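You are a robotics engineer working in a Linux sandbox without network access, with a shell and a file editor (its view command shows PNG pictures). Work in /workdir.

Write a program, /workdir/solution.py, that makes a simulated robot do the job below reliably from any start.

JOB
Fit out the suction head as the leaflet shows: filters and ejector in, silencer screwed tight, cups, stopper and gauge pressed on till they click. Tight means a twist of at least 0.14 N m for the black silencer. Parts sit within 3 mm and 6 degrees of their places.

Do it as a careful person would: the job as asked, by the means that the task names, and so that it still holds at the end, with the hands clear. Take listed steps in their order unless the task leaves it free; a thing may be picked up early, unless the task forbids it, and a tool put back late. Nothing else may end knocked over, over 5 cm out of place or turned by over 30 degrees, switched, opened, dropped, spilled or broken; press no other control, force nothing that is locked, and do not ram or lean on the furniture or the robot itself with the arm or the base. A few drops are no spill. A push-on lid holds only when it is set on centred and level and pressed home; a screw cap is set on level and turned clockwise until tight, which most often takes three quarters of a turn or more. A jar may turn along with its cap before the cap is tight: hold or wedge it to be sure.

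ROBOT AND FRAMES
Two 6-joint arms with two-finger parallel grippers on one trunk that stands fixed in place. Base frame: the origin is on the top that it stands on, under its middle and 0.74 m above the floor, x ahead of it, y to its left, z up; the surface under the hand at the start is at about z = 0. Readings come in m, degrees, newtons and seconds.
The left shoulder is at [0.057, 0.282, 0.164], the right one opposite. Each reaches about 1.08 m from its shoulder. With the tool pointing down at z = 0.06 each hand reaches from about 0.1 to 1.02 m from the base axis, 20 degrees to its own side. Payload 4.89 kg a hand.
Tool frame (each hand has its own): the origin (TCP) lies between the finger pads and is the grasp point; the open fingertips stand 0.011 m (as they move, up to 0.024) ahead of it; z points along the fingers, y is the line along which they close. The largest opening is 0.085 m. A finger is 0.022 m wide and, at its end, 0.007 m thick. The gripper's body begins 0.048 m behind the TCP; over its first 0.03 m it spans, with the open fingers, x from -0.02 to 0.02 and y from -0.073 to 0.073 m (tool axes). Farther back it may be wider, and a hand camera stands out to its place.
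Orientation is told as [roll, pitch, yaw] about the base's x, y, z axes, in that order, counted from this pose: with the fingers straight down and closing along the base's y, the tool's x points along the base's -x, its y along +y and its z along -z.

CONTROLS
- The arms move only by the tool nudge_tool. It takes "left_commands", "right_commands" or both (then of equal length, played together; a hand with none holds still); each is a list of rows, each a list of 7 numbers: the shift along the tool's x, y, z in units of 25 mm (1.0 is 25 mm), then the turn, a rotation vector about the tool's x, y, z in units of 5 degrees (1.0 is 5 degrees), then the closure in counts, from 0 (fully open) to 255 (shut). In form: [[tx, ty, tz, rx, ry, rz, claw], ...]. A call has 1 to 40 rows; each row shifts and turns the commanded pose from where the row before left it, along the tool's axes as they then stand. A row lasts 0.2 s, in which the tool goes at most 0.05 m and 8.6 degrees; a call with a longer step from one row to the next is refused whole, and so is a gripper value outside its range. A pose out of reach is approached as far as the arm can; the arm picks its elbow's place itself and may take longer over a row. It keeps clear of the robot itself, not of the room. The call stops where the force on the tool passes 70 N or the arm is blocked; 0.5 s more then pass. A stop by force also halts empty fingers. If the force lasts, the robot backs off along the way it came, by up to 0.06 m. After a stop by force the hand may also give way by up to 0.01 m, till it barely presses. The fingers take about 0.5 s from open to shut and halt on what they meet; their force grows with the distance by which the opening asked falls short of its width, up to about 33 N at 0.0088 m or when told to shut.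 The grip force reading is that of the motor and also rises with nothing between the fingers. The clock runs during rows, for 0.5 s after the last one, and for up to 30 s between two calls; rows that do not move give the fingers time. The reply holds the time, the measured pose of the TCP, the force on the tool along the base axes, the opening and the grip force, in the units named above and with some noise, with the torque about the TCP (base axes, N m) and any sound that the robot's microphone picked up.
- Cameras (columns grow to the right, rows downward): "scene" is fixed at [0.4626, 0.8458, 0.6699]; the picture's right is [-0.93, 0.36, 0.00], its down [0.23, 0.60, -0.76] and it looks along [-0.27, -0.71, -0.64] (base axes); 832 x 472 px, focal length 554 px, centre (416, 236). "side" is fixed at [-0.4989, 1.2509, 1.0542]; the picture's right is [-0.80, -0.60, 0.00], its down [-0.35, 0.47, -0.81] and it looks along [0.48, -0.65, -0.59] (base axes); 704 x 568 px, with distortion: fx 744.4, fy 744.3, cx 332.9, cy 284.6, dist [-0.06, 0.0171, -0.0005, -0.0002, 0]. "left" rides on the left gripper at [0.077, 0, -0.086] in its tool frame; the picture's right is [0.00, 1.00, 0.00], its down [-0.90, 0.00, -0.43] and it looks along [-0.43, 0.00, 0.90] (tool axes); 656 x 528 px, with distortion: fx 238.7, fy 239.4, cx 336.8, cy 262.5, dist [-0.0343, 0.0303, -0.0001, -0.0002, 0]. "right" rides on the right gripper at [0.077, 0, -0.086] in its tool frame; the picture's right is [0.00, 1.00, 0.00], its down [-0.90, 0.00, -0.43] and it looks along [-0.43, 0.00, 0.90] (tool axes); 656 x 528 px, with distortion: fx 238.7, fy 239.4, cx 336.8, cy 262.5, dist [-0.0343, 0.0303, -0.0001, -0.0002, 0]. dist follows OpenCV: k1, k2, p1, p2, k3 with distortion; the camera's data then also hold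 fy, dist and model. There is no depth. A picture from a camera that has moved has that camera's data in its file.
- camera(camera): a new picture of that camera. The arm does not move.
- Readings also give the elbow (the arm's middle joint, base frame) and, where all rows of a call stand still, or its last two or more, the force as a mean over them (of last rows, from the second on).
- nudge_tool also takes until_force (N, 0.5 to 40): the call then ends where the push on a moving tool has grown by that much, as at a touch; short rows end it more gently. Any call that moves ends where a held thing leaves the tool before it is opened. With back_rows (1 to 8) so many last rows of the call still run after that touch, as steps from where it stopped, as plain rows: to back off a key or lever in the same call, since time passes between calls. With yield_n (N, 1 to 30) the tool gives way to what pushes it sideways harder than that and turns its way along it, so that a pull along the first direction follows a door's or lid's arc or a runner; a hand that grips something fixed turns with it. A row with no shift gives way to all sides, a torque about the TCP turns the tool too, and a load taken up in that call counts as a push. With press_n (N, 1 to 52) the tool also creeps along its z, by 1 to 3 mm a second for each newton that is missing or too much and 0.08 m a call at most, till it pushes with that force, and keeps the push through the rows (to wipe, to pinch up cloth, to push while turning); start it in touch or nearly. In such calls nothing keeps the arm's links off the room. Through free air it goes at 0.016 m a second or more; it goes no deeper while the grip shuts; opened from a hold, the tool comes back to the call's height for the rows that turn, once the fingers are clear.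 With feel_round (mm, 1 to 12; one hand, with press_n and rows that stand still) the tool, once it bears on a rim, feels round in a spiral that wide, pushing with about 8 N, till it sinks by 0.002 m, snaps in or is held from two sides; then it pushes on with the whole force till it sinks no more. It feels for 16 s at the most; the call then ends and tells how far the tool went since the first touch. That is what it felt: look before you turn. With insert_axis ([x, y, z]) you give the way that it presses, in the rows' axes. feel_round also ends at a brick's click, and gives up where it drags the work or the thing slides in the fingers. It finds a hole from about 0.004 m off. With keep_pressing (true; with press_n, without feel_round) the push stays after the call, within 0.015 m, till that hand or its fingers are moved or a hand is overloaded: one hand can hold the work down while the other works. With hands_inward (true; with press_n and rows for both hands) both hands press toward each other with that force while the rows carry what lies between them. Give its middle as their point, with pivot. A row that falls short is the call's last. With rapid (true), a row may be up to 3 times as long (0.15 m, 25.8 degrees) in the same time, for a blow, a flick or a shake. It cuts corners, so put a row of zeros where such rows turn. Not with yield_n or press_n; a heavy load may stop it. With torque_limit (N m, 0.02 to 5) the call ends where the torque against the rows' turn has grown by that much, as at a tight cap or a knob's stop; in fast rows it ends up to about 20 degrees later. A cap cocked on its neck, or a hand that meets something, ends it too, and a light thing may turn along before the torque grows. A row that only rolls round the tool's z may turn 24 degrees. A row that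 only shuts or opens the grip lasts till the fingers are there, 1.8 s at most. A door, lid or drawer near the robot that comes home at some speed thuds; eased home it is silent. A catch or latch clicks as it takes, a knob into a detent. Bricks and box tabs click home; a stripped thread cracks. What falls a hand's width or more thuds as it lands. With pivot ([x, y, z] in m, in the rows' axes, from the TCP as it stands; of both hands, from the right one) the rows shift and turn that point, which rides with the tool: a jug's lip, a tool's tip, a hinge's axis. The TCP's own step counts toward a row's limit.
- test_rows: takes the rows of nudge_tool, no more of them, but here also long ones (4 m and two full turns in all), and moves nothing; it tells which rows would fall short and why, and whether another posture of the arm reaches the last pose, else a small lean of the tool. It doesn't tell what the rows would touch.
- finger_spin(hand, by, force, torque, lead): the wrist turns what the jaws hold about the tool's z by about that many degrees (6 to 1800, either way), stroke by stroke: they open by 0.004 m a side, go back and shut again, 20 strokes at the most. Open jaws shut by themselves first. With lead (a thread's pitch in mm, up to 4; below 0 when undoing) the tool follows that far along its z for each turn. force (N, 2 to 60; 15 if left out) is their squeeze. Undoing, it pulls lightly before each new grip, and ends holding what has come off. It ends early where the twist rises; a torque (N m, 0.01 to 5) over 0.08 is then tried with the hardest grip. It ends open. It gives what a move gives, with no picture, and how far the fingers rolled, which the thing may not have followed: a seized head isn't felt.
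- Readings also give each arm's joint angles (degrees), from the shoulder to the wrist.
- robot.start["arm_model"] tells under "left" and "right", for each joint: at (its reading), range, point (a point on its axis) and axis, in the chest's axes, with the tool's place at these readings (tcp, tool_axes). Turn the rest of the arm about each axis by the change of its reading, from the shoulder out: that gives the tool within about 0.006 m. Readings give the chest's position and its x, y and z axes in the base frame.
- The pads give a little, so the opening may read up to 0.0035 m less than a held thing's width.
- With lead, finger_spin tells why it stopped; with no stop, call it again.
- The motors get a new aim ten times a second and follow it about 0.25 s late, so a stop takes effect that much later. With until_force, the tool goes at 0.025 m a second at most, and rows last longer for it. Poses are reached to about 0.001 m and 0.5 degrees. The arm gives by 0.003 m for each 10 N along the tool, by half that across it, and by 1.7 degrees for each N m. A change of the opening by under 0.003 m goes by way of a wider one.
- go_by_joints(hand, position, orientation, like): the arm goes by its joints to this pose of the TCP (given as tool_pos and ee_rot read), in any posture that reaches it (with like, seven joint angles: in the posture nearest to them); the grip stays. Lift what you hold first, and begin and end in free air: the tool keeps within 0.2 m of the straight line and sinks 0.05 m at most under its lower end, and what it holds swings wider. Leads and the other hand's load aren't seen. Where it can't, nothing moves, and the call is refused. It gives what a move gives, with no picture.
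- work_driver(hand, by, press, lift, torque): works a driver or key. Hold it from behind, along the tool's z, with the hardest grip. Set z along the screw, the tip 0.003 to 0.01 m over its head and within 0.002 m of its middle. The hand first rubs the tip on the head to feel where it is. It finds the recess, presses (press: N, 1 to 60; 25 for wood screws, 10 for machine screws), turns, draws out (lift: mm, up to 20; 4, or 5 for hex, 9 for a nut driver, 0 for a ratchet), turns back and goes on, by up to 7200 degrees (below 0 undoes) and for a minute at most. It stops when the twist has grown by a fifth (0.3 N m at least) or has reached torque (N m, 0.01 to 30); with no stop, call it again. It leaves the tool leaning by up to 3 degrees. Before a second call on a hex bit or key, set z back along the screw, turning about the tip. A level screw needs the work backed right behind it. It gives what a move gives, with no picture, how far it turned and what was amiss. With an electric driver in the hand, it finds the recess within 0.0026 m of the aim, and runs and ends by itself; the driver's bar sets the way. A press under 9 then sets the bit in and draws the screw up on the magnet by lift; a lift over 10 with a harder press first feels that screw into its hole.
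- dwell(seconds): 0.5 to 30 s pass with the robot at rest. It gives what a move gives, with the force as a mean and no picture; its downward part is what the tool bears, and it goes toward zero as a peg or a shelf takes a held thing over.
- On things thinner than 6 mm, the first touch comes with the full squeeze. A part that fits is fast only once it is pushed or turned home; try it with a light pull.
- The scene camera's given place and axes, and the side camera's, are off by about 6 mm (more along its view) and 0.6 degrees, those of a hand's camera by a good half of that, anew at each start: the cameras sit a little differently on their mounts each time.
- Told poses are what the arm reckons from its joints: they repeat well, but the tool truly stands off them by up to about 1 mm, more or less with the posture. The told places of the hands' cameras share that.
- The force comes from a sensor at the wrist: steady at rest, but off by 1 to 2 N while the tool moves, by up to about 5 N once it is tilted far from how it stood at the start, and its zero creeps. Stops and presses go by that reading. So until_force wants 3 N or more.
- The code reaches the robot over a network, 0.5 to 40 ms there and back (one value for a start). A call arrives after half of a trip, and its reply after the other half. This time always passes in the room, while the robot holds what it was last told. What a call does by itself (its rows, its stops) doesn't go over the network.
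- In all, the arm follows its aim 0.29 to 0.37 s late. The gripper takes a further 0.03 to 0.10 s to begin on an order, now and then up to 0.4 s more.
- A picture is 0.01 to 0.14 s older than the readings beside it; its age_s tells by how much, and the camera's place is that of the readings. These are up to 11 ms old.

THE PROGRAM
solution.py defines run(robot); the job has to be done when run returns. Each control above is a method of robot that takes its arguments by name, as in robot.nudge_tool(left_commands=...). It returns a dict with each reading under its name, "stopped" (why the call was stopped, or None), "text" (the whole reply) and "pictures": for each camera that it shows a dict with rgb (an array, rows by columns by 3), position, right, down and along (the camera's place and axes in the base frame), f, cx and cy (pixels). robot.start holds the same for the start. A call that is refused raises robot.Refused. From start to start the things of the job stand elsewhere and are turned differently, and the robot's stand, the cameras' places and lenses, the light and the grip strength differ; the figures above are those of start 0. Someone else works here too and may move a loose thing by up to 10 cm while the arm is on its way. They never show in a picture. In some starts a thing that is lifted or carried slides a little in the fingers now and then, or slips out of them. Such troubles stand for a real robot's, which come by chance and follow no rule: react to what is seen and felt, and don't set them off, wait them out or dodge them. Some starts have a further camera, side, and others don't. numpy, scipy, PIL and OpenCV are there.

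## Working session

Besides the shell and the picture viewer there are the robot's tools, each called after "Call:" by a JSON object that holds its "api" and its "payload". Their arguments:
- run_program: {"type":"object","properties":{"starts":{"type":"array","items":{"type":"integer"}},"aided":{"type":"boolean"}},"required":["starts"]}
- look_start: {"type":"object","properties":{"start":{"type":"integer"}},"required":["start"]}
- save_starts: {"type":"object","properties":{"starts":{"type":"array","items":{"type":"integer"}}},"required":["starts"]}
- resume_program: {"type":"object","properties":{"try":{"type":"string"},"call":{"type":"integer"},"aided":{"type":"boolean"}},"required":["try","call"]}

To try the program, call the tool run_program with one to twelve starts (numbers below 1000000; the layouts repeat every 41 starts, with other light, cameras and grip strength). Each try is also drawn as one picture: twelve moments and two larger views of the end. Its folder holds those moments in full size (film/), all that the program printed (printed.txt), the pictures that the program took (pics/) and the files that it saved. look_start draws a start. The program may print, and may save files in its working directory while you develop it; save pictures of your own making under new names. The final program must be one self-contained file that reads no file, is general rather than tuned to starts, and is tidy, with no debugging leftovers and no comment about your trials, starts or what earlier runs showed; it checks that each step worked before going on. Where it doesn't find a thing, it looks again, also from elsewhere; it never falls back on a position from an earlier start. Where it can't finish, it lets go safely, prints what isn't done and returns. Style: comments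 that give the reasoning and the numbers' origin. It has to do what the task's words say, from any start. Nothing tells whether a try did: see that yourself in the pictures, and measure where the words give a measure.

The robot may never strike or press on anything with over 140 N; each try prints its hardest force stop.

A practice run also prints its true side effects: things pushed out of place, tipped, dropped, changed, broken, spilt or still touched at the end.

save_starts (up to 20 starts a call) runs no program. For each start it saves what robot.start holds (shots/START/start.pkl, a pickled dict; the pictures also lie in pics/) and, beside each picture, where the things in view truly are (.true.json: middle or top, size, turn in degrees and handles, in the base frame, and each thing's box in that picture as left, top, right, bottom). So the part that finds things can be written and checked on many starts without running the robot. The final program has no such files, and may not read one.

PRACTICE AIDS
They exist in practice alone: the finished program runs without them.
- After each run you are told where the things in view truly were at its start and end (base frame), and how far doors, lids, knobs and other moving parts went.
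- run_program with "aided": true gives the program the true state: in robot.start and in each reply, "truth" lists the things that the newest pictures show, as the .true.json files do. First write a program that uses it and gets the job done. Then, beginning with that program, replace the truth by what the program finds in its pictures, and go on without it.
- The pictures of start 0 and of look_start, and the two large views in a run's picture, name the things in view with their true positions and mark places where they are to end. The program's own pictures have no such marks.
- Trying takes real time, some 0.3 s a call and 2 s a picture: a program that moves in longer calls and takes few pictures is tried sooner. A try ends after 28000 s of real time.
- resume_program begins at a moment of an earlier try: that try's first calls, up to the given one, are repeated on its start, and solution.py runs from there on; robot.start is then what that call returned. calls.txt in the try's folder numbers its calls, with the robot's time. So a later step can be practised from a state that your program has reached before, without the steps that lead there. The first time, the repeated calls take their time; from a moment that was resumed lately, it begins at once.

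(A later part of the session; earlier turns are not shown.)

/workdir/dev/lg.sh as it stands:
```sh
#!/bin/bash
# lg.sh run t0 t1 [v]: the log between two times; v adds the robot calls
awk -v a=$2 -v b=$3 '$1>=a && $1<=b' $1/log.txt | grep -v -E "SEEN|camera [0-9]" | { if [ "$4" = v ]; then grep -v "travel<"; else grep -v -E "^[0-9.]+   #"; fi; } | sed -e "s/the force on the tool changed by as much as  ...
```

```bash
cd /workdir; cat src/e_bench.py
```

```text
# Ways for the camera to look, in the tool's axes: along the fingers, 28 degrees towards them,
# and as far to each side. Any two are about 30 degrees apart and clear of the open fingers.
SIGHTS = unit(np.array([(0, 0, 1), (-0.47, 0, 0.88), (-0.2, 0.47, 0.86), (-0.2, -0.47, 0.86)]))


def is_hidden(spot, eye, solids):
    """Whether one of the solids, other than those at the spot, stands in the line of sight."""
    others = [solid for solid in solids if solid.distance(spot) > 3 * MM]
    return clearance(others, np.linspace(spot, eye, 40)[3:], 0.01).min() < 3 * MM


class Bench:
    """What is known of the bench, and the planning that needs it."""
    CREDIBLE = 0.25     # parts fit by 0.3 to 0.9 and shadows seldom by this much
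    AWKWARD = 11        # a plan that costs more has next to no room or hold

    def __init__(self, arms):
        self.arms = arms
        self.head = None
        self.screens = []       # tall things: walls, leaflet and bin
        self.supports = []      # what parts may lie on: head and trays
        self.loose = []         # parts seen and hunches, the best fitting first
        self.fitted = {}        # by kind and port

    def bounds(self):
        """The corners of the bench top, which reaches 0.65 m to each side of the head."""
        return np.array([0.02, self.head.p[1] - 0.64]), self.head.p[:2] + [0.43, 0.64]

    def seat(self, kind, port, head):
        return resting(kind, head.to_world([*PORTS[port, :2], kind.seat]))

    def open_ports(self, kind):
        return [port for port in dict(STEPS)[kind] if (kind, port) not in self.fitted]

    def port_under(self, part):
        """The open port in which the part stands, though perhaps not yet home; or None."""
        for port in self.open_ports(part.kind):
            off = part.centre - self.seat(part.kind, port, self.head).centre
            if np.hypot(*off[:2]) < 3 * MM and abs(off[2]) < 7 * MM and angle(part.axis, UP) < 12:
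                return port
        return None

    def note(self, parts):
        """Take in parts just seen. A credible one takes the place of what was known there."""
        for new in sorted(parts, key=lambda part: part.fit):
            there = [old for old in self.loose if (new.contains(old.centre) or old.contains(new.centre))
                     and (new.kind is old.kind or new.fit > old.fit + 0.15)]
            if new.fit > self.CREDIBLE or not there:
                self.loose = [old for old in self.loose if not any(old is part for part in there)] + [new]
        self.loose.sort(key=lambda part: -part.fit)

    def explains(self, part, found):
        """Whether that is only another reading of a fitted part, or of one found that fits better."""
        rivals = [other for other in self.fitted.values() if other.kind is part.kind or other.kind.fixing != "drop"]
        rivals += [other for other in found if other.kind is not part.kind and other.fit > part.fit + 0.05]
        return any(other.contains(part.centre) for other in rivals)

    def forget(self, part):
        self.loose = [other for other in self.loose if other is not part]

    def solids(self, without=None):
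        parts = [part for part in self.loose if part.fit > self.CREDIBLE and self.open_ports(part.kind)
                 and not (without and without.contains(part.centre))]
        return (TRUNK + self.screens + self.supports
                + [solid for part in parts + list(self.fitted.values()) for solid in part.solids()])

    def other(self, arm):
        return self.arms[1 - self.arms.index(arm)]

    def parked(self, arm):
        """The other arm, where it rests while this one works."""
        other = self.other(arm)
        return other.solids(other.inverse(other.rest))

    def viewpoints(self, arm, spot, distance, like):
        """Two clear poses from which the arm's camera sees the spot, or None.

        Best are those at about that distance, with the tool upright and turned like these axes.
        """
        solids, hand = self.solids() + self.parked(arm), np.vstack([PALM, finger_points(arm.WIDE)])
        options = []
        for yaw, pitch, extra in itertools.product(range(0, 360, 30), (0, 25, -20, 45), (0, 0.03, 0.08)):
            axes = turn(UP, yaw) @ turn(Y, pitch) @ DOWN
            cost = abs(pitch) / 20 + angle(axes[:, 1], like[:, 1]) / 120 + extra / 0.04
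            options.append((cost, axes, distance + extra))
        for strict, (_, axes, far) in itertools.product((True, False), sorted(options, key=lambda option: option[0])):
            poses = []
            for way in SIGHTS @ axes.T:
                pose = Pose(spot - far * way - axes @ LENS, axes)
                joints = arm.reach(pose) if way[2] < -0.6 and not arm.was_refused(pose) else None
                if joints is not None and arm.room(joints, solids, hand) > 0.02:
                    if not (strict and is_hidden(spot, spot - far * way, solids)):
                        poses.append(pose)
                if len(poses) == 2:
                    return poses
        return None

    def site(self, part, without, slack=0.0):
        """The fingers want less room at a port, whose place is known better than a loose part's."""
        wanted = 7 * MM if self.port_under(part) is None else 4 * MM
        return Site(part, self.solids(without), {arm: self.parked(arm) for arm in self.arms}, wanted, slack)

    def plan_fitting(self, part, arms, origin=None, limit=np.inf):
        """The best way to a free port, or None. A silencer is held on the axis that it turns about."""
        source, best = self.site(part, origin or part), None
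        for port in self.open_ports(part.kind):
            if limit > 5:       # anything cheaper is good enough
                target = self.site(self.seat(part.kind, port, self.head), origin or part)
                plan = plan_move(source, target, arms, part.kind.fixing == "screw", limit=limit)
                if plan:
                    best, limit = plan._replace(goal=port, aim="fit"), plan.cost
        return best

    def free_spots(self, near, without):
        """A few places on the bare bench with room to work in, the nearest first."""
        spots = grid(np.arange(0.2, 0.5, 0.02), np.arange(-0.5, 0.5, 0.02), [0])
        room = np.min([solid.distance(spots + 2 * MM * UP) for solid in self.solids(without)], axis=0)
        costs = np.linalg.norm(spots - near, axis=1) + 8 * np.maximum(0.06 - room, 0)
        costs += 3 * np.maximum(0.3 - from_foot(spots), 0)
        costs[(room < 0.03) | (np.abs(spots[:, 1] - self.head.p[1]) > 0.58)] = np.inf
        for _ in range(5):
            if np.isfinite(costs.min()):
                spot = spots[costs.argmin()]
                costs[np.linalg.norm(spots - spot, axis=1) < 0.08] = np.inf
                yield spot

    def plan_turning(self, part, arms):
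        """A way to set the part down elsewhere, standing or else lying, from where it can go on."""
        source, anyone = self.site(part, part), dict.fromkeys(self.arms, 0)
        if not plan_move(source, source, arms):
            return None
        spots, headings = list(self.free_spots(part.centre, part)), ring(1, 8)
        lying = [tilted(way, min(part.kind.rests, key=lambda tilt: abs(tilt - 90))) for way in headings]
        if part.axis[2] < -0.5:
            # Upside down: let go just over the bench and well past its balance, it falls on its side.
            goals = [resting(part.kind, spot + 5 * MM * UP, tilted(way, 115)) for spot in spots for way in headings]
            return next(filter(None, (plan_move(source, self.site(goal, part), arms) for goal in goals)), None)
        for axes in ([UP], lying):
            for spot, axis in itertools.product(spots, axes):
                target = self.site(resting(part.kind, spot, axis), part)
                plan = plan_move(source, target, arms)
                if plan and (self.plan_fitting(target.part, anyone, part) if axis is UP
                             else self.goes_on(target, part)):
                    return plan
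        return None

    def goes_on(self, site, origin):
        """Whether a part that lies at this site can be stood up, on the spot or on its port."""
        anyone, part = dict.fromkeys(self.arms, 0), site.part
        standing = self.site(resting(part.kind, part.centre * [1, 1, 0]), origin)
        return bool(plan_move(site, standing, anyone, limit=self.AWKWARD)
                    or self.plan_fitting(part, anyone, origin, self.AWKWARD))

    def plan(self, part, arms, stubborn):
        """What to do with a part: fit it or, where that is awkward or impossible, better how it lies.

        A stubborn part has been tried for in vain, so it is pushed to another place first.
        """
        kind, port, site = part.kind, self.port_under(part), self.site(part, part)
        if port is not None and kind.fixing != "drop":
            # It may be fast already, so it is not pulled out but pressed or turned where it is.
            site = self.site(self.seat(kind, port, self.head).moved((part.at(0)[2] - kind.seat) * UP), part)
            plan = plan_move(site, site, arms, kind.fixing == "screw")
            return plan and plan._replace(part=part, goal=port, aim="fasten")
        shove = stubborn and port is None and plan_shove(site, arms)
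        if shove and shove.cost < 6:        # else it would end up no better placed
            return shove
        best = self.plan_fitting(part, arms)
        if best and best.cost < self.AWKWARD:
            return best
        detour = self.plan_turning(part, arms)
        if detour and (not best or detour.cost < best.cost - 1):
            best = detour
        if not best or site.hemmed(0 * UP[None])[0] < 0.015:
            # A part that is in the way, or else this one, is carried out into the open.
            for mover in self.neighbours(part) + [part]:
                there = self.site(mover, mover)
                rough = plan_move(there, there, arms, rough=True, limit=best.cost - 3 if best else np.inf)
                best = rough._replace(aim="free") if rough else best
        return best or plan_shove(site, arms)

    def neighbours(self, part):
        """The loose parts that leave the fingers no room beside this one."""
        return [other for other in self.loose if other.fit > 0.4 and not part.contains(other.centre)
                and min(solid.distance(part.skin()).min() for solid in other.solids()) < 0.02]
```

```bash
cd /workdir; sed -n 1,260p src/f_job.py
```

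```text
# ------------------------------------------------------------------- the job

# Survey poses for the left hand, mirrored for the right: x, y, z and pitch. Between them they
# see all of the bench twice, and they stay above and before anything that stands on it.
SURVEY = ((0.40, 0.43, 0.28, 0), (0.37, 0.44, 0.24, 25), (0.50, 0.38, 0.30, 0), (0.42, 0.15, 0.26, 0),
          (0.25, 0.12, 0.26, 0), (0.33, 0.30, 0.24, 20))
# Calibration poses: yaw, shift along the head, and height. Opposite yaws tell the camera's offset
# from the head's place, the shifts its roll from the head's yaw, the heights its tilt.
CALIBRATION = ((-90, 0.06, 0.13), (-90, -0.06, 0.19), (0, -0.06, 0.19), (0, 0.06, 0.13),
               (90, 0.06, 0.19), (90, -0.06, 0.13), (180, -0.06, 0.13), (180, 0.06, 0.19))
CLOSE, FAR = 0.16, 0.27         # the camera's distance to judge a part, and to search
GIVE = 0.3 * MM                 # how far the arm yields to each newton


class Stuck(Exception):
    """The job cannot be finished."""


def count_at(spots, part):
    return sum(np.linalg.norm(part.centre - spot) < 0.015 for spot in spots)


def between_pads(part, pose):
    """The part in the tool's frame, once the pads have centred it and squared it up."""
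    part = part.to_local(pose)
    return Part(part.kind, part.centre * [1, 0, 1], unit(part.axis * [1, 0, 1]))


def persist(action, *arguments):
    """For an action that plans and goes: where a pose is refused, the next plan avoids it."""
    for _ in range(7):
        with contextlib.suppress(Refusal):
            return action(*arguments)
    return action(*arguments)


class Job:
    def __init__(self, robot):
        self.robot = robot
        self.arms = [Arm(robot, "left", 1), Arm(robot, "right", -1)]
        self.bench = Bench(self.arms)
        self.active = self.arms[0]
        self.lost = None            # where a part was last, before it was moved or fell
        self.unsearched = []        # where to look next for a missing part
        self.sweeps = 0             # how often the bench has been searched in this step
        self.unseen = []            # where a close look did not show the part, in this step
        self.tried = []             # where a part was seen but not yet lifted, in this step

    # Moving and looking

    def go(self, arm, pose):
        """One arm works at a time, while the other rests."""
        other = self.bench.other(arm)
        if np.linalg.norm(other.pose.p - other.rest.p) > 0.02:
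            self.active = other
            other.travel(other.rest, self.bench.solids() + arm.solids(arm.joints))
        self.active = arm
        arm.travel(pose, self.bench.solids() + other.solids(other.joints))

    def picture(self, arm):
        other = self.bench.other(arm)
        return View(self.robot.camera(camera=arm.name)["pictures"][arm.name], arm.camera, arm.pose, arm.gap,
                    TRUNK + arm.solids(arm.joints, 0)[:4] + other.solids(other.joints, 0),
                    () if arm.held else self.bench.screens)

    def pictures(self, arm, poses):
        """From as many of the poses as the arm can get to."""
        views = []
        for pose in poses:
            try:
                self.go(arm, pose)
                views.append(self.picture(arm))
            except Setback:
                self.recover()
        return views

    def look_at(self, spot, distance, first, like=DOWN):
        for arm in 3 * [first] + 2 * [self.bench.other(first)]:
            poses = self.bench.viewpoints(arm, spot, distance, like)
            if poses:
                arm.opening = arm.WIDE
                views = self.pictures(arm, poses)
                if len(views) == 2:
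                    return views
        raise Setback("there is no place to look from")

    def scan(self, views, spot, span, kinds=KINDS):
        """Bring the list of parts up to date round the spot; returns those seen."""
        bench, (low, high) = self.bench, self.bench.bounds()
        for part, view in itertools.product(bench.loose, views):
            # One that does not show where it should has gone, or never was there.
            middle = part.centre[None]
            if (part.fit > HUNCH and np.linalg.norm(part.centre - spot) < 1.5 * span and view.sees(middle)[0] > 0.9
                    and max(vote([view], colour, middle)[0] for colour in {*part.kind.pieces} - {"smooth"}) < 0.1
                    and not is_hidden(part.centre, view.pose.p, bench.solids(part))):
                bench.forget(part)
                bench.note([part._replace(fit=HUNCH)])
        seats = [bench.seat(kind, port, self.head_for(views)) for kind in kinds for port in bench.open_ports(kind)]
        parts = [seated(views, seat) for seat in seats if np.abs(seat.centre - spot).max() < span]
        parts = [part for part in parts if part.fit > 0.45 and bench.port_under(part) is not None]
        return parts + find_parts(views, kinds, bench.supports, np.maximum(spot[:2] - span, low),
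                                  np.minimum(spot[:2] + span, high), parts + list(bench.fitted.values()), 0.55)

    def head_for(self, views):
        return next(arm.head for arm in self.arms if arm.camera is views[0].camera)

    # Getting to know the bench

    def survey(self):
        bench, views = self.bench, []
        for arm in self.arms:
            # The hands start over the leaflet: back and up first, then aside.
            arm.slide(Pose(np.array([arm.pose.p[0] - 0.1, arm.pose.p[1], 0.36]), DOWN), ROW)
            arm.travel(arm.rest, TRUNK)
        for shift in np.array([(0, 0, 0), (-0.03, -0.06, -0.02)]):
            for arm in self.arms:
                views += self.pictures(arm, [Pose(([x, y, z] + shift) * [1, arm.side, 1], turn(Y, pitch) @ DOWN)
                                             for x, y, z, pitch in SURVEY])
            bench.head = find_head(views)
            if bench.head:
                break
        else:
            raise Stuck("the suction head is not in sight")
        self.map_furniture(views)
        for arm in self.arms:
            views += self.calibrate(arm)
        bench.head = arm.head
        self.map_furniture(views)
        bench.supports += find_trays(views, bench.head)
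        bench.note(find_parts(views, KINDS, bench.supports, *bench.bounds(), [], 0.5))

    def map_furniture(self, views):
        """Each thing found is masked in the pictures, since its colours would mislead."""
        bench = self.bench
        bench.screens, bench.supports = [], head_solids(bench.head)
        for find in (lambda: wall_solids(bench.head), lambda: find_leaflet(views, bench.head),
                     lambda: find_bin(views)):
            bench.screens += find()
            for view in views:
                view.aim(bench.screens)

    def calibrate(self, arm):
        views = []
        for offset in (0.05, 0.08):     # the camera is 0.077 m behind the fingers
            poses = [Pose(self.bench.head.p + offset * heading(yaw) + [0, shift, height], turn(UP, yaw) @ DOWN)
                     for yaw, shift, height in CALIBRATION]
            poses = [pose for pose in poses if arm.reach(pose) is not None]
            views += self.pictures(arm, sorted(poses, key=lambda pose: arm.inverse(pose)[5]))
            arm.head = calibrate(arm.camera, views, self.bench.head)
            if arm.head:
                return views
        raise Stuck(f"the {arm.name} camera cannot make out the head's bores")

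    # Finding a part

    def plan_sweep(self, near):
        """Cover the bench in cells that one look takes in, outward from this place."""
        low, high = self.bench.bounds()
        xs, ys = np.linspace(low[0] + 0.11, high[0] - 0.1, 3), np.linspace(low[1] + 0.11, high[1] - 0.11, 6)
        spots = grid(xs, ys, [0.015])
        self.unsearched = sorted(spots[clearance(self.bench.screens + TRUNK, spots, 0.01) > 0],
                                 key=lambda spot: np.linalg.norm(spot - near))
        self.sweeps += 1

    def nearer(self, spot):
        """The arm on that side of the bench; in the middle, the one at work."""
        return self.active if abs(spot[1]) < 0.12 else self.arms[int(spot[1] < 0)]

    def failures_at(self, part):
        return 2 * count_at(self.unseen, part) + count_at(self.tried, part)

    def search(self, spot):
        """Look over the bench round a spot. Each sweep looks from another side."""
        try:
            views = self.look_at(spot, FAR, self.nearer(spot), turn(UP, 90 * self.sweeps) @ DOWN)
        except Setback:
            return
        self.bench.note(self.scan(views, spot, 0.14))

    def candidate(self, kind):
        """The part to go for next, searching if none is known."""
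        def cost(part):
            """Sure parts first, and of those the lying ones, while the head is still open."""
            return (self.failures_at(part) + 6 * max(0.45 - part.fit, 0) + 0.3 * (part.axis[2] > 0.7)
                    + np.linalg.norm(part.centre - self.active.pose.p))

        if self.lost is not None:
            self.search(self.lost * [1, 1, 0] + 0.015 * UP)
        while True:
            # What hardly fits or keeps failing has to wait till the bench has been searched for others.
            searched = self.sweeps - bool(self.unsearched)
            parts = [part for part in self.bench.loose if part.kind is kind and part.fit >= HUNCH * 0.3 ** searched
                     and self.failures_at(part) < 4 * (1 + searched)]
            near, self.lost = self.active.pose.p if self.lost is None else self.lost, None
            if parts:
                return min(parts, key=cost)
            if self.unsearched:
                self.search(self.unsearched.pop(0))
            elif self.sweeps < 3:
                self.plan_sweep(near)
            else:
                raise Stuck(f"no further {kind.name} is to be found")

    def inspect(self, kind):
        """A part of this kind as seen from close by just now."""
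        bench = self.bench
        while True:
            part = self.candidate(kind)
            site, failures = bench.site(part, part, 2 * MM), self.failures_at(part)
            rough = plan_move(site, site, {arm: 0.3 * (arm is not self.active) for arm in self.arms})
            arm, like = (rough.arm, rough.pick.R) if rough else (self.nearer(part.centre), DOWN)
            self.unseen.append(part.centre)
            # Each further look at the same place is from another side.
            views = self.look_at(part.centre, CLOSE, arm, turn(UP, 50 * failures) @ like)
            bench.forget(part)
            found = [seen for seen in self.scan(views, part.centre, 0.06) if seen.fit > bench.CREDIBLE]
            bench.note(found)
            near = [seen for seen in found if seen.kind is kind and np.linalg.norm(seen.centre - part.centre) < 0.03]
            seen = min(near, key=lambda seen: np.linalg.norm(seen.centre - part.centre), default=part)
            bench.forget(seen)
            if seen is part or bench.port_under(seen) is None:
                seen = identify(kind, views, seen.centre, bench.supports)
            if seen.fit > 1.5 * HUNCH and not bench.explains(seen, found):
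                bench.note([seen])
                # A doubtful fit is taken only when the part has shown no better from other sides.
                if seen.fit > max(bench.CREDIBLE, 0.32 - 0.03 * failures):
                    self.unseen.pop()
                    return seen
            if part.fit > 0.4:      # it has been moved, and will not be far
                self.lost = part.centre

    # Handling it

    def approach(self, part):
        """Plan what to do with the part, and bring the fingers over it."""
        costs = {arm: 1.5 * (arm is not self.active) for arm in self.arms}
        plan = self.bench.plan(part, costs, count_at(self.tried, part) > 2)
        if plan is None:
            raise Setback(f"there is no way to get at that {part.kind.name}")
        arm, lower, above = plan.arm, lifted(plan.pick, 0.05), hover(plan.pick, plan.part)
        arm.opening = SHUT if plan.aim == "shove" else plan.part.kind.width + plan.play
        joints = arm.reach(lower)
        clear = joints is not None and arm.room(joints, self.bench.solids(), arm.hand()) > 0.015
        self.go(arm, lower if clear else above)
        arm.free_height = above.p[2]
        return plan

    def descend(self, arm, pose):
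        """Feel down to the pose. Should the part not be had from there, the next try differs."""
        arm.refused.append(pose)
        touched = arm.feel(pose, 5, 0.005)
        if np.linalg.norm(arm.pose.p - pose.p) > 3 * MM:
            raise Setback("the fingers could not get down to the part")
        return touched

    def shove(self, plan):
        arm, part = plan.arm, plan.part
        self.descend(arm, plan.pick)
```

```bash
cd /workdir; sed -n 260,502p src/f_job.py
```

```text
        self.descend(arm, plan.pick)
        arm.feel(plan.goal, 10, 0.003)
        self.bench.forget(part)
        self.bench.note([part.moved(arm.pose.p - plan.pick.p)._replace(fit=0.5)])
        arm.slide(hover(arm.pose, part))

    def grip(self, plan):
        arm, kind = plan.arm, plan.part.kind
        if self.descend(arm, plan.pick):
            arm.slide(lifted(arm.pose, 3 * MM))
        arm.set_fingers(0)
        if abs(arm.gap - kind.width) > 0.15 * kind.width + 1.5 * MM:
            raise Setback(f"the fingers did not close on the {kind.name}")
        arm.held = between_pads(plan.part, arm.pose)
        arm.refused.pop()
        self.bench.forget(plan.part)

    def check_hold(self, arm):
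        """See whether the part has slid or turned between the pads.

        Only a clear picture of another pose overrules the old one. A thin part lies too deep in
        the pads' shade for that, and has to find its way by feel.
        """
        if arm.held.kind.width < 14 * MM:
            return
        held, view = arm.held.to_world(arm.pose), self.picture(arm)
        outlines = Outlines(held.kind, [view], held.centre, 12 * MM)
        best = outlines.fit([held], 0.4 * MM, 1, FINE, arm.pose)[1][0]
        slides = np.array([(0, 0, 0), (0, 0, 5), (4, 0, 0), (-4, 0, 0)]) * MM @ arm.pose.R.T
        for leans, tilt in (([0], 1), ([0, -15, 15], (10, 1))):
            starts = [Part(held.kind, held.centre + slide, turn(arm.pose.R[:, 1], lean) @ held.axis)
                      for slide in slides for lean in leans]
            parts, scores = outlines.fit(starts, np.array([1, 0.3, 1]) * MM, tilt, np.r_[COARSE[3:], FINE], arm.pose)
            seen = outlines.rated(parts[scores.argmax()])
            # A lit end over a shaded side looks like the whole part seen end on.
            end_on = abs(seen.axis @ unit(seen.centre - view.pose.p)) > 0.9
            if seen.fit > 0.45 and scores.max() > 1.15 * best and not end_on:
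                best, arm.held = scores.max(), between_pads(seen, arm.pose)

    def bring(self, arm, goal):
        """Carry the part over its goal, and return the pose that puts it there."""
        # The hold is never quite as planned, and fingers that touch down a little early do no harm.
        pose = self.bench.site(goal, None, 2.5 * MM).best(arm.held, PLAYS[1], arm)[1]
        if pose is None:
            raise Setback(f"the {goal.kind.name} cannot be put there as it is held")
        self.go(arm, hover(pose, goal))
        self.check_hold(arm)
        return aligned(pose, arm.held, goal)

    def let_go(self, arm, zero):
        """Take the load off first, or the fingers would jump forward as they open."""
        part = arm.held.to_world(arm.pose)
        if arm.force[2] > zero + 2:
            arm.follow([arm.pose.moved((arm.force[2] - zero - 1) * GIVE * UP)])
        arm.held = None
        arm.set_fingers(arm.gap + PLAYS[1])
        arm.slide(hover(arm.pose, part))

    def set_down(self, arm, goal):
        pose = persist(self.bring, arm, goal)
        arm.slide(pose.moved(0.025 * UP))
        zero = arm.force[2]
        arm.feel(pose.moved(0.006 * UP), 3, 0.004) or arm.feel(pose.moved(-6 * MM * UP), 3, 0.0015)
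        self.bench.note([goal._replace(fit=1.0)])
        self.let_go(arm, zero)

    def put_aside(self, arm):
        """Set the held part down in the open: standing if possible, else lying, else as it is held."""
        bench = self.bench
        spots = list(bench.free_spots(arm.pose.p * [1, 1, 0], None))
        for axis, spot in itertools.product([UP, X, Y, -X, -Y, arm.pose.R @ arm.held.axis], spots):
            goal = resting(arm.held.kind, spot, axis)
            if bench.site(goal, None, 2.5 * MM).best(arm.held, PLAYS[1], arm)[1]:
                return self.set_down(arm, goal)
        raise Setback(f"there is no place for the {arm.held.kind.name}")

    def insert(self, arm, port):
        """Lower the part into its port, feeling round for the way in if it meets the rim."""
        kind = arm.held.kind
        pose = persist(self.bring, arm, self.bench.seat(kind, port, arm.head))
        if kind.fixing == "screw" and (angle(arm.held.axis, -UP) > 4 or abs(arm.held.centre[0]) > 3 * MM):
            raise Setback("the silencer has slid off the fingers' axis")
        inside = max([kind.seat + kind.rim] + [part.at(part.kind.length)[2]
                                               for (_, at), part in self.bench.fitted.items() if at == port])
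        arm.slide(pose.moved((inside - kind.seat + 7 * MM) * UP))
        zero, arm.heard = arm.force[2], ""

        def entered():
            """A thread begins 5 mm over the seat and a catch lower; a rim is 11 mm over it or more."""
            return arm.pose.p[2] < pose.p[2] + 7 * MM or "snap" in arm.heard

        arm.feel(pose.moved(-3 * MM * UP), 4, 0.002)
        for width in (4, 6):
            if not entered():
                arm.follow([arm.pose] * 5, press_n=12, feel_round=width, insert_axis=list(map(float, -arm.pose.R[2])))
        if not entered():
            raise Setback(f"the {kind.name} did not find its way in")
        self.fasten(arm, pose, zero)

    def fasten(self, arm, pose, zero):
        """Press or screw home what is held in its port, and let go. pose is the tool's once it is home."""
        kind = arm.held.kind
        if kind.fixing == "screw":
            return self.screw(arm, pose)
        for force in (15, 25) if kind.fixing == "click" else ():        # a catch takes at 4 to 8 N
            if "snap" not in arm.heard:
                arm.feel(arm.pose.moved((pose.p[2] - arm.pose.p[2] - (force + 15) * GIVE) * UP), force, 0.001)
        if kind.fixing == "click" and "snap" not in arm.heard:
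            # It may have clicked before, unheard. Then it holds against a light pull.
            if not arm.feel(arm.pose.moved(10 * MM * UP), 4, 0.001):
                raise Setback(f"the {kind.name} does not click")
        self.let_go(arm, zero)

    def screw(self, arm, pose):
        """Turn the silencer till it is tight: 0.2 N m leaves a margin over the 0.14 asked for."""
        held, arm.held, tight, rolled = arm.held, None, False, 0
        for _ in range(4):      # three turns of its 1.5 mm thread bring it home
            if not tight:
                reply = arm.read(self.robot.finger_spin(hand=arm.name, by=720, force=20, torque=0.2, lead=1.5))
                tight = "torque asked for" in (reply["stopped"] or "")
                rolled += reply.get("fingers rolled", 0)
        arm.opening = arm.gap
        if tight and rolled < 360 and arm.pose.p[2] > pose.p[2] + 2 * MM:
            arm.read(self.robot.finger_spin(hand=arm.name, by=-720, force=30, lead=-1.5))
            arm.set_fingers(0)
            arm.held = held
            raise Setback("the silencer has jammed high on its thread")
        arm.slide(hover(arm.pose, held.to_world(pose)))
        if not tight:
            self.bench.note([held.to_world(pose)._replace(fit=1.0)])
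            raise Setback("the silencer does not get tight")

    def sits(self, views, kind, port):
        """Whether the pictures show the part down in its place, to 2.5 mm and 5 degrees."""
        seat = self.bench.seat(kind, port, self.head_for(views))
        seen = seated(views, seat)
        if kind.fixing == "drop":       # nothing was felt to take hold, and it might lie across the port
            rival = identify(kind, views, seat.centre, self.bench.supports)
            if rival.fit > seen.fit and self.bench.port_under(rival) != port:
                return False
        return seen.fit > 0.3 and angle(seen.axis, UP) < 5 and np.linalg.norm(seen.centre - seat.centre) < 2.5 * MM

    def confirm(self, kind, port, views):
        """Enter the part as fitted if these views, or else two more, show it so."""
        bench, seat = self.bench, self.bench.seat(kind, port, self.bench.head)
        if not (views and self.sits(views, kind, port)):
            bench.fitted[kind, port] = seat         # as an obstacle
            try:
                views = self.look_at(seat.centre, CLOSE, self.active, self.active.pose.R)
            finally:
                del bench.fitted[kind, port]
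            if not self.sits(views, kind, port):
                seen = [part for part in self.scan(views, seat.centre, 0.08, [kind]) if part.fit > bench.CREDIBLE]
                bench.note(seen)
                self.lost = None if seen else seat.centre
                raise Setback(f"the {kind.name} does not sit in its place")
        bench.fitted[kind, port] = seat
        bench.loose = [part for part in bench.loose if not seat.contains(part.centre)]

    def fit_one(self, kind):
        """Fit a part of this kind, or bring one a step nearer to that."""
        part = self.inspect(kind)
        port = self.bench.port_under(part)
        self.tried.append(part.centre)
        if port is not None and kind.fixing == "drop" and count_at(self.tried, part) < 2:
            return self.confirm(kind, port, [])
        plan = persist(self.approach, part)
        arm = plan.arm
        if plan.aim == "shove":
            return self.shove(plan)
        self.grip(plan)
        if plan.aim == "fasten":
            arm.heard = ""
            self.fasten(arm, aligned(arm.pose, arm.held, self.bench.seat(kind, port, arm.head)), arm.force[2])
        else:
            arm.slide(hover(plan.pick, plan.part))
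            self.tried = [spot for spot in self.tried if not count_at([spot], part)]
            if plan.aim != "fit":
                return self.set_down(arm, plan.goal) if plan.aim == "turn" else self.put_aside(arm)
            self.insert(arm, plan.goal)
        self.confirm(kind, plan.goal, [] if kind.fixing == "drop" else [self.picture(arm)])

    def recover(self):
        """Bring the working hand back to free air, empty."""
        arm = self.active
        if arm.has_lost():
            arm.held, self.lost = None, arm.pose.p
        if not arm.held and not arm.opening:
            arm.set_fingers(min(arm.gap + PLAYS[1], arm.WIDE))
        if arm.pose.p[2] < arm.free_height - 2 * MM:
            arm.feel(lifted(arm.pose, arm.free_height - arm.pose.p[2]), 20, 0.005)
        if arm.held:
            self.put_aside(arm)

    def attempt(self, action, *arguments):
        """Do it; after a setback, get ready to go on. That may itself take a few tries."""
        for step in [functools.partial(action, *arguments)] + 3 * [self.recover]:
            try:
                return step()
            except (Setback, self.robot.Refused) as setback:
                print(f"Setback: {setback}.")

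    def do_steps(self):
        for kind, ports in STEPS:
            self.unsearched, self.sweeps, self.unseen, self.tried = [], 0, [], []
            for arm in self.arms:
                arm.refused = []
            for _ in range(4 * len(ports) + 16):
                if self.bench.open_ports(kind):
                    self.attempt(self.fit_one, kind)
            if self.bench.open_ports(kind):
                raise Stuck(f"a {kind.name} could not be fitted")

    def review(self):
        """Look at all that shows on the head once more: a later step may have upset it."""
        bench = self.bench
        for ports in ((END_PORT, PLAIN_PORT, BRASS_PORT), (3, 4, 5, 6, 7, 8)):
            middle = bench.head.to_world([*PORTS[list(ports), :2].mean(0), 0.06])
            views = self.look_at(middle, CLOSE + 0.03, self.active)
            for kind, port in list(bench.fitted):
                if port in ports and kind.fixing != "drop":
                    self.attempt(self.confirm, kind, port, views)

    def work(self):
        self.survey()
        self.do_steps()
        self.attempt(self.review)
        self.do_steps()

    def finish(self):
        self.attempt(self.recover)
        self.attempt(self.go, self.active, self.active.rest)
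        left = [f"{len(self.bench.open_ports(kind))} x {kind.name}" for kind in KINDS if self.bench.open_ports(kind)]
        print("Not done: " + ", ".join(left) + "." if left else "Done: all parts are fitted.")


def run(robot):
    job = Job(robot)
    try:
        job.work()
    except (Stuck, Setback, robot.Refused) as reason:
        print(f"Giving up: {reason}.")
    job.finish()
```

```bash
cd /workdir; W=170 dev/lg.sh runs/019_start28 820 1620 | head -150
```

```text
831.5 SITS True 2 1 silencer (309.7,-11.4,60.3) T1 h60 f0.99 vs seat (-0.0,0.0,0.3) seat err(-1.3,0.5,0.0) trueT0
831.5 CAND stopper (113.7,-49.6,13.0) T0 h0 f0.83
835.6 INSP stopper (114.6,-49.5,13.0) T0 h0 f0.89 err(-1.4,0.5,0.0) trueT0
835.6 PLAN right fit cost1.5 lean0 hold(0.0,0.0,27.0) play14 tilt0 goal 1
855.2 HOLD stopper kept f0.65 was err(0.4,0.9,-0.3) trueT0 T0 seen err(-1.2,1.7,-1.4) T1 gap16.1
865.1 SITS True 1 1 stopper (255.3,-12.3,52.7) T1 h67 f0.84 vs seat (-0.4,-0.9,1.7) seat err(-1.3,0.6,0.0) trueT0
865.1 CAND gauge (216.1,-304.7,22.5) T0 h0 f0.39
870.4 CAND gauge (207.1,-340.3,57.3) T85 h60 f0.10
905.5 CAND gauge (216.3,-305.1,22.5) T0 h0 f0.41
964.4 CAND gauge (247.9,-290.9,25.9) T90 h-151 f0.15
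976.0 CAND gauge (228.2,-271.6,26.1) T90 h-97 f0.15
1038.5 CAND gauge (231.5,-274.7,25.8) T90 h-115 f0.13
1086.8 CAND gauge (254.5,-310.4,26.7) T90 h-174 f0.18
1161.1   TEST right hand would fall short: row 4, 5, 6, 7, 8, 9, 10, 11, 12, 13, 14, 15, 16, 17, 18, 19, 20, 21, 22, 23 (row 4: the arm would meet the robot's body; short
1186.2 CAND gauge (338.1,53.9,48.6) T100 h1 f0.12
1209.3 CAND gauge (243.1,-367.3,19.7) T46 h175 f0.25
1219.4 CAND gauge (228.2,-342.2,31.9) T99 h25 f0.12
1287.5 CAND gauge (334.0,49.9,18.6) T100 h-0 f0.11
1340.6 CAND gauge (340.2,76.6,60.9) T96 h-1 f0.08
1347.4 CAND gauge (342.9,147.3,-10.0) T47 h-178 f0.07
1354.7 CAND gauge (234.4,30.4,54.9) T90 h-26 f0.04
1359.4 CAND gauge (226.6,-48.0,47.2) T141 h174 f0.04
1372.1 CAND gauge (269.3,-377.1,35.7) T80 h83 f0.08
1383.9 CAND gauge (289.4,-402.8,19.5) T46 h147 f0.07
1408.9 CAND gauge (240.1,-338.3,54.2) T90 h36 f0.06
1418.8 CAND gauge (273.8,-345.8,47.1) T55 h155 f0.04
1443.8 CAND gauge (231.4,-318.4,48.3) T24 h93 f0.10
1466.6 CAND gauge (239.1,-196.5,73.0) T67 h53 f0.03
1487.1 CAND gauge (493.8,-127.1,13.5) T46 h-176 f0.03
1502.4 CAND gauge (37.1,692.9,13.5) T46 h24 f0.05
1512.2 CAND gauge (291.2,695.5,13.5) T46 h-12 f0.03
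1517.5 CAND gauge (258.7,680.7,24.4) T27 h-7 f0.03
1521.1 CAND gauge (102.9,692.0,16.5) T0 h0 f0.04
1526.8 CAND gauge (484.0,690.3,20.3) T26 h74 f0.03
1534.0 CAND gauge (216.1,-305.1,22.5) T0 h0 f0.36
1543.3 INSP gauge (216.1,-304.7,22.5) T0 h0 f0.35 err(-0.9,0.3,-0.5) trueT0
1543.3 PLAN right fit cost1.1 lean-15 hold(2.2,0.0,22.9) play14 tilt15 goal 0
1587.8 HOLD gauge kept f0.40 was err(0.2,-0.2,0.4) trueT2 T0 seen err(-0.2,0.6,0.2) T2 gap39.6
1597.9 SITS True 0 1 gauge (283.8,-67.5,55.5) T1 h-108 f0.65 vs seat (0.2,-0.3,0.5) seat err(-1.4,0.8,0.0) trueT0
1602.2 SITS True 2 2 silencer (309.9,-11.5,60.0) T1 h34 f0.98 vs seat (0.2,-0.0,-0.0) seat err(-1.3,0.5,0.0) trueT0
1602.2 SITS True 1 2 stopper (255.4,-11.5,51.8) T1 h-9 f0.65 vs seat (-0.3,-0.1,0.8) seat err(-1.3,0.6,0.0) trueT0
1602.2 SITS True 0 2 gauge (283.8,-68.0,55.6) T2 h99 f0.51 vs seat (0.1,-0.7,0.6) seat err(-1.4,0.8,0.0) trueT0
1606.3 SITS True 5 2 small cup (255.8,105.6,58.0) T0 h-57 f0.79 vs seat (0.1,-0.1,0.2) seat err(-1.2,0.7,-0.2) trueT0
1606.3 SITS True 6 2 small cup (311.8,105.3,57.3) T1 h65 f0.87 vs seat (0.1,-0.4,-0.5) seat err(-1.2,0.6,-0.2) trueT0
1606.3 SITS True 3 2 large cup (255.6,46.5,58.0) T1 h22 f0.79 vs seat (-0.1,-0.2,0.2) seat err(-1.3,0.7,-0.2) trueT0
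1606.3 SITS True 4 2 large cup (311.6,46.4,57.5) T1 h-7 f0.85 vs seat (-0.1,-0.3,-0.3) seat err(-1.3,0.6,-0.2) trueT0
1606.3 SITS True 7 2 large cup (255.6,164.5,57.9) T1 h-12 f0.76 vs seat (-0.2,-0.1,0.1) seat err(-1.2,0.6,-0.2) trueT0
1606.3 SITS True 8 2 large cup (311.7,164.5,57.5) T1 h25 f0.85 vs seat (-0.1,-0.0,-0.3) seat err(-1.2,0.5,-0.2) trueT0
1611.3 PRINT Done: all parts are fitted.
1611.3 END cpu 725
```

```bash
cd /workdir; W=200 dev/lg.sh runs/019_start28 864 972 v; grep -E "^(86[5-9]|8[7-9].|9[0-7].)\.[0-9] .*(SEEN|camera)" runs/019_start28/log.txt | cut -c1-220; cat dev/t_f.py; cat dev/lib.py; cat dev/layer.py
```

```text
865.1   #476 slide<let_go<fasten<insert r n6  (257.2,-11.3,140.3) [-0.3, 0.7, 45.0] F [0.8, 1.5, 0.9] gap23.1   
865.1 SITS True 1 1 stopper (255.3,-12.3,52.7) T1 h67 f0.84 vs seat (-0.4,-0.9,1.7) seat err(-1.3,0.6,0.0) trueT0
865.1 CAND gauge (216.1,-304.7,22.5) T0 h0 f0.39
870.4 CAND gauge (207.1,-340.3,57.3) T85 h60 f0.10
905.5 CAND gauge (216.3,-305.1,22.5) T0 h0 f0.41
964.4 CAND gauge (247.9,-290.9,25.9) T90 h-151 f0.15
865.1   #477 camera 106
868.7   #480 camera 107
870.4   #483 camera 108
903.9   #486 camera 109
905.5   #489 camera 110
928.7   #492 camera 111
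930.5   #495 camera 112
962.4   #498 camera 113
964.4   #501 camera 114
974.2   #504 camera 115
976.0   #507 camera 116
"t_f.py run:n:m:x:y:z[:kind] ...: a close pair, with paint and outline"
exec(open('dev/lib.py').read())
ims=[]
for a in sys.argv[1:]:
    run,n,m,x,y,z,*k=a.split(':'); c=np.array([x,y,z],float)/1000; k=KN[k[0].replace('_',' ')] if k else FILTER
    V=[view_of(rec('runs/'+run,int(i))) for i in (n,m)]
    p=identify(k,V,c,unpack(V[0].d['sup'])); print(a,desc(p),[desc(q) for q in find_parts(V,[k],unpack(V[0].d['sup']),c[:2]-0.03,c[:2]+0.03,[],0.55)])
    for v in V:
        ims.append(crop(v,[p],c,list(k.pieces),size=250,span=0.03))
        rgb=v.rgb; v.rgb=np.repeat((v.paint(k.colour)//2+v.open//4)[...,None],3,2); L=v.logs; v.logs=lambda:np.log(np.full(rgb.shape,130.0))+v.light[...,None]; ims.append(crop(v,[],c,[],size=250,span=0.03))
sheet(ims,4,'/tmp/a.png')
import sys,glob,pickle,time,os,re
exec(''.join(open(f).read() for f in sorted(glob.glob('/workdir/src/[a-z]_*.py'))))
exec(open('/workdir/dev/show.py').read())
NAME={'white filter':FILTER,'small suction cup':SMALL_CUP,'large suction cup':LARGE_CUP,'green ejector cartridge':EJECTOR,'black silencer':SILENCER,'red stopper':STOPPER,'vacuum gauge':GAUGE}
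KN={k.name:k for k in KINDS}
def unpack(S): return [Solid(Pose(a,b),c,d) for a,b,c,d in S]
def unp(p): return Part(KN[p[0]],*p[1:])
def mm(v): return '(' + ','.join(f'{x * 1000:.1f}' for x in v) + ')'
def desc(p): return f"{p.kind.name} {mm(p.centre)} T{angle(p.axis, UP):.0f} h{np.degrees(np.arctan2(p.axis[1], p.axis[0])):.0f} f{p.fit:.2f}"
def rec(run,n): return pickle.load(open(f'{run}/v{n:03d}.pkl','rb'))
def view_of(d,cam=None,screens=None):
    if cam is None: cam=Camera(); cam.offset=d['off']; cam.casts=[d['cast']]*3
    v=View(d['pic'],cam,Pose(*d['tool']),d['gap'],unpack(d['arms']),() if d['held'] else unpack(d['screens']) if screens is None else screens); v.d=d
    return v
def survey_views(run):
    S=pickle.load(open(run+'/survey.pkl','rb')); cams={h:Camera() for h in S['off']}; V=[]; scr=unpack(S['screens'])
    for h in cams: cams[h].offset=S['off'][h]
    for n in range(100):
        if not os.path.exists(f'{run}/v{n:03d}.pkl'): break
        d=pickle.load(open(f'{run}/v{n:03d}.pkl','rb'))
        if 'survey' not in d['stack']: break
        V.append(view_of(d,cams[d['arm']],scr))
    T=list({(t['name'],tuple(t['centre'])):t for v in V for t in v.d['truth'] or [] if t['name'] in NAME}.values())
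    return S,V,T
def report(parts,T,tol=3.5,fmin=0.3):
    out=[]; used=set(); good=[]
    for t in T:
        c=[(np.linalg.norm(p.centre-t['centre']),i) for i,p in enumerate(parts) if p.kind is NAME[t['name']]]
        if not c or min(c)[0]>0.02: out.append(f"MISSED {NAME[t['name']].name} {t['centre']} T{t['tilt']}"); continue
        i=min(c)[1]; used.add(i); p=parts[i]; e=(p.centre-t['centre'])*1000
        if np.linalg.norm(e)>tol or p.fit<fmin or abs(angle(p.axis,UP)-t['tilt'])>9: out.append(f"{p.kind.name[:5]} {e[0]:.0f},{e[1]:.0f},{e[2]:.0f} f{p.fit:.2f} T{angle(p.axis,UP):.0f}/{t['tilt']}")
        else: good.append([*e,p.fit])
    out+=[f"FALSE {p.kind.name[:5]} {np.round(p.centre*1000).astype(int)} f{p.fit:.2f}" for i,p in enumerate(parts) if i not in used and p.fit>0.25]
    g=np.array(good).reshape(-1,4)
    return (f"{len(g)} ok mean {np.round(g.mean(0),1)}; " if len(g) else '')+'; '.join(out)
def draw(im,v,solids,col):
    for s in solids:
        half=s.corner
        if s.is_round: lines=[s.pose.to_world(ring(half[0],17,half[2]))]
        else:
            C=grid([-1,1],[-1,1],[-1,1]); lines=[s.pose.to_world((a+(b-a)*np.linspace(0,1,30)[:,None])*half) for a in C for b in C if (a!=b).sum()==1 and (b>=a).all()]
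        for P in lines:
            P=P[P[:,2]>-0.003]
            if len(P)>1: cv2.polylines(im,[np.clip(v.project(P)*16,-30000,30000).astype(np.int32)],False,col,1,cv2.LINE_AA,4)
_ZFIX={}
def zfix(run):
    "runs before 012 were calibrated on older bore heights: calibrate them again"
    if run not in _ZFIX:
        S,V,T=_survey_views(run); _ZFIX[run]={}
        for arm in ('left','right'):
            C=[v for v in V if v.d['arm']==arm and 'calibrate' in v.d['stack']]; h=calibrate(C[0].camera,C,Pose(*S['head'])); _ZFIX[run][arm]=(C[0].camera.offset,h)
    return _ZFIX[run]
_rec,_survey_views=rec,survey_views
def rec(run,n):
    d=_rec(run,n)
    if run[5:8]<'012' and 'survey' not in d['stack']:
        d['off'],h=zfix(run)[d['arm']]; d['head']=tuple(h); d['sup']=[(s.pose.p,s.pose.R,s.half,s.is_round) for s in head_solids(h)]+[(a-[0,0,0.005],b,c+[0,0,0.005],e) if not e else (a,b,c,e) for a,b,c,e in d['sup'][12:]]
    return d
def survey_views(run):
    S,V,T=_survey_views(run)
    if run[5:8]<'012':
        for v in V: v.camera.offset=zfix(run)[v.d['arm']][0]
        for v in V: v.aim(unpack(S['screens']))
    return S,V,T


# ======================= development layer (never in the final program) =======================
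import pickle, sys, time, traceback
MODE = '@@MODE@@'.split()
_LOG = open('log.txt', 'w', buffering=1)
_NAME = {'white filter': FILTER, 'small suction cup': SMALL_CUP, 'large suction cup': LARGE_CUP, 'green ejector cartridge': EJECTOR,
         'black silencer': SILENCER, 'red stopper': STOPPER, 'vacuum gauge': GAUGE}
_S = dict(t=0, n=0, truth=[], cpu=time.process_time(), calls=0)
def mm(v): return '(' + ','.join(f'{x * 1000:.1f}' for x in v) + ')'
def log(*a): _LOG.write(f"{_S['t']:.1f} " + ' '.join(map(str, a)) + '\n')
def desc(p): return f"{p.kind.name} {mm(p.centre)} T{angle(p.axis, UP):.0f} h{np.degrees(np.arctan2(p.axis[1], p.axis[0])):.0f} f{p.fit:.2f}"
def err(p):
    c = [(np.linalg.norm(p.centre - t['centre']), i) for i, t in enumerate(_S['truth'] or []) if _NAME.get(t['name']) is p.kind]
    if not c: return 'notruth'
    t = _S['truth'][min(c)[1]]
    return f"err{mm(p.centre - t['centre'])} trueT{t['tilt']}"
def pack(S): return [(x.pose.p, x.pose.R, x.half, x.is_round) for x in S]
def packp(p): return (p.kind.name, p.centre, p.axis, p.fit)
class Proxy:
    def __init__(s, r): s.r, s.start, s.Refused = r, r.start, r.Refused
    def __getattr__(s, name):
        def call(**k):
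            cpu = time.process_time() - _S['cpu']
            r = getattr(s.r, name)(**k); _S['cpu'] = time.process_time(); _S['calls'] += 1
            _S['t'] = r.get('t', _S['t'])
            who = '<'.join(f.name for f in reversed(traceback.extract_stack(limit=7)[:-1]) if f.name not in ('follow', 'glide', 'wrapped', 'attempt', 'work'))
            if name == 'camera': _S['truth'], _S['pic'] = r.get('truth'), r['pictures'][k['camera']]; log(f"  #{_S['calls']} camera {_S['n']}"); return r
            if name == 'test_rows':
                if any('fall short' in x for x in r): log('  TEST', r['text'][:300].replace('\n', ' | '))
                return r
            h = k.get('hand') or ('left' if 'left_commands' in k else 'right')
            extra = {a: b for a, b in r.items() if not a.startswith(('left_', 'right_', 'chest', 'stopped')) and 'allow a turn' not in a
                     and a not in ('text', 'pictures', 't', 'truth', 'stops so far')}
            log(f"  #{_S['calls']} {who} {h[0]} n{len(k.get(h + '_commands', []))}", {a: b for a, b in k.items() if 'commands' not in a and a not in ('hand', 'insert_axis')} or '',
                mm(r[h + '_tool_pos']), r[h + '_ee_rot'], 'F', r[h + '_wrist_force'], f"gap{r[h + '_finger_gap'] * 1000:.1f}",
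                (r['stopped'] or '')[:110], extra or '', f'cpu{cpu:.1f}' if cpu > 1 else '')
            return r
        return call
def after(cls, name, fn):
    old = getattr(cls, name)
    def wrapped(*a, **k):
        out = old(*a, **k); fn(out, *a, **k); return out
    setattr(cls, name, wrapped)
def _save(view, job, arm):
    b = job.bench; stack = [f.name for f in traceback.extract_stack(limit=9) if f.name != 'wrapped']
    pickle.dump(dict(pic=_S['pic'], arm=arm.name, tool=tuple(arm.pose), gap=arm.gap, arms=pack(view.arms), screens=pack(b.screens), sup=pack(b.supports),
                     off=arm.camera.offset, cast=np.median(arm.camera.casts, 0), truth=_S['truth'], stack=stack, t=_S['t'], held=arm.held and packp(arm.held),
                     head=arm.head and tuple(arm.head), fitted=[(k.name, p) for k, p in b.fitted]), open(f"v{_S['n']:03d}.pkl", 'wb'))
    _S['n'] += 1
after(Job, 'picture', _save)
def _surveyed(_, job):
    b = job.bench
    for a in job.arms: log('CAL', a.name, mm(a.head.p), f'{np.degrees(a.head.R[1, 0]):.2f}', mm(a.camera.offset[:3]), np.round(np.degrees(a.camera.offset[3:]), 2))
    for p in b.loose: log('SEEN', desc(p))
    pickle.dump(dict(head=tuple(b.head), screens=pack(b.screens), sup=pack(b.supports), loose=[packp(p) for p in b.loose],
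                     off={a.name: a.camera.offset for a in job.arms}), open('survey.pkl', 'wb'))
    if 'survey' in MODE: raise Stuck('survey only')
after(Job, 'survey', _surveyed)
after(Job, 'candidate', lambda p, job, kind: log('CAND', desc(p)))
after(Job, 'inspect', lambda p, job, kind: log('INSP', desc(p), err(p)))
def _planned(p, b, part, arms, stubborn):
    if p is None: return log('PLAN none')
    if p.aim == 'shove': return log(f"PLAN {p.arm.name} SHOVE c{p.cost:.1f} tip{mm(p.pick.to_world([0, 0, tip_reach(SHUT)]))} by{mm(p.goal.p - p.pick.p)} tilt{angle(p.pick.R[:, 2], -UP):.0f}")
    log(f"PLAN {p.arm.name} {p.aim}{'' if p.part is part else ' OTHER ' + desc(p.part)} cost{p.cost:.1f} lean{np.degrees(np.arctan2(p.hold.axis[0], -p.hold.axis[2])):.0f} hold{mm(p.hold.centre)} play{p.play * 1000:.0f} tilt{angle(p.pick.R[:, 2], -UP):.0f}",
        'goal', desc(p.goal) if isinstance(p.goal, Part) else p.goal)
after(Bench, 'plan', _planned)
_hold = Job.check_hold
def check_hold(job, arm):
    was = arm.held; _hold(job, arm); now = arm.held; seen = _S.get('rated')
    if was.kind.width < 0.014:
        job.picture(arm); return log('HOLD', was.kind.name, 'was', err(was.to_world(arm.pose)), f'T{angle(was.to_world(arm.pose).axis, UP):.0f}', f'gap{arm.gap * 1000:.1f}')
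    log('HOLD', now.kind.name, 'TAKEN' if now is not was else 'kept', f'f{seen.fit:.2f}', 'was', err(was.to_world(arm.pose)), f'T{angle(was.to_world(arm.pose).axis, UP):.0f}',
        'seen', err(seen).split()[0], f'T{angle(seen.axis, UP):.0f}', f'gap{arm.gap * 1000:.1f}')
Job.check_hold = check_hold
_rated = Outlines.rated
def rated(o, part):
    out = _rated(o, part)
    if sys._getframe(1).f_code.co_name in ('seated', 'check_hold'): _S['rated'] = out
    return out
Outlines.rated = rated
after(Job, 'sits', lambda ok, job, views, kind, port: log('SITS', ok, port, len(views), desc(_S['rated']), 'vs seat', mm(_S['rated'].centre - job.bench.seat(kind, port, job.active.head).centre),
      'seat', err(job.bench.seat(kind, port, job.active.head))))
def _limit(_, job, *a):
    if _S['t'] > 1900 and 'nolimit' not in MODE and not _S.get('over'): _S['over'] = 1; raise Stuck('dev time limit')
after(Job, 'search', _limit); after(Job, 'candidate', _limit)
_print = print
def print(*a): log('PRINT', *a); _print(f"{_S['t']:.0f}", *a)
_run = run
def run(robot):
    try: _run(Proxy(robot))
    except Exception:
        log(traceback.format_exc()); raise
    log('END cpu', round(time.process_time()))
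```

```bash
cd /workdir; export OMP_NUM_THREADS=1; time python dev/t_f.py 019_start28:107:108:216:-305:22.5:gauge 019_start28:111:112:216:-305:22.5:gauge; grep -n "camera" runs/019_start28/log.txt | awk '$1>="0"' | tail -12 | cut -c1-80
```

```text
019_start28:107:108:216:-305:22.5:gauge gauge (216.6,-304.8,22.5) T0 h0 f0.24 ['gauge (216.6,-304.9,22.5) T0 h0 f0.24', 'gauge (214.3,-271.1,23.9) T90 h-88 f0.08', 'gauge (234.5,-331.6,29.8) T85 h136 f0.06']
019_start28:111:112:216:-305:22.5:gauge gauge (216.7,-304.9,22.5) T0 h0 f0.24 ['gauge (216.7,-304.9,22.5) T0 h0 f0.24', 'gauge (215.1,-271.6,24.2) T89 h-93 f0.09', 'gauge (183.0,-291.6,29.9) T90 h152 f0.09', 'gauge (185.2,-318.1,18.1) T87 h31 f0.06', 'gauge (234.6,-332.6,29.6) T90 h135 f0.06']
661:1525.2   #735 camera 189
663:1526.8   #738 camera 190
666:1532.4   #741 camera 191
668:1534.0   #744 camera 192
672:1541.7   #749 camera 193
674:1543.3   #752 camera 194
682:1587.8   #760 camera 195
689:1597.9   #766 camera 196
692:1600.4   #769 camera 197
694:1602.2   #772 camera 198
699:1604.5   #775 camera 199
701:1606.3   #778 camera 200
real	0m21.942s
user	0m21.861s
sys	0m0.136s
```

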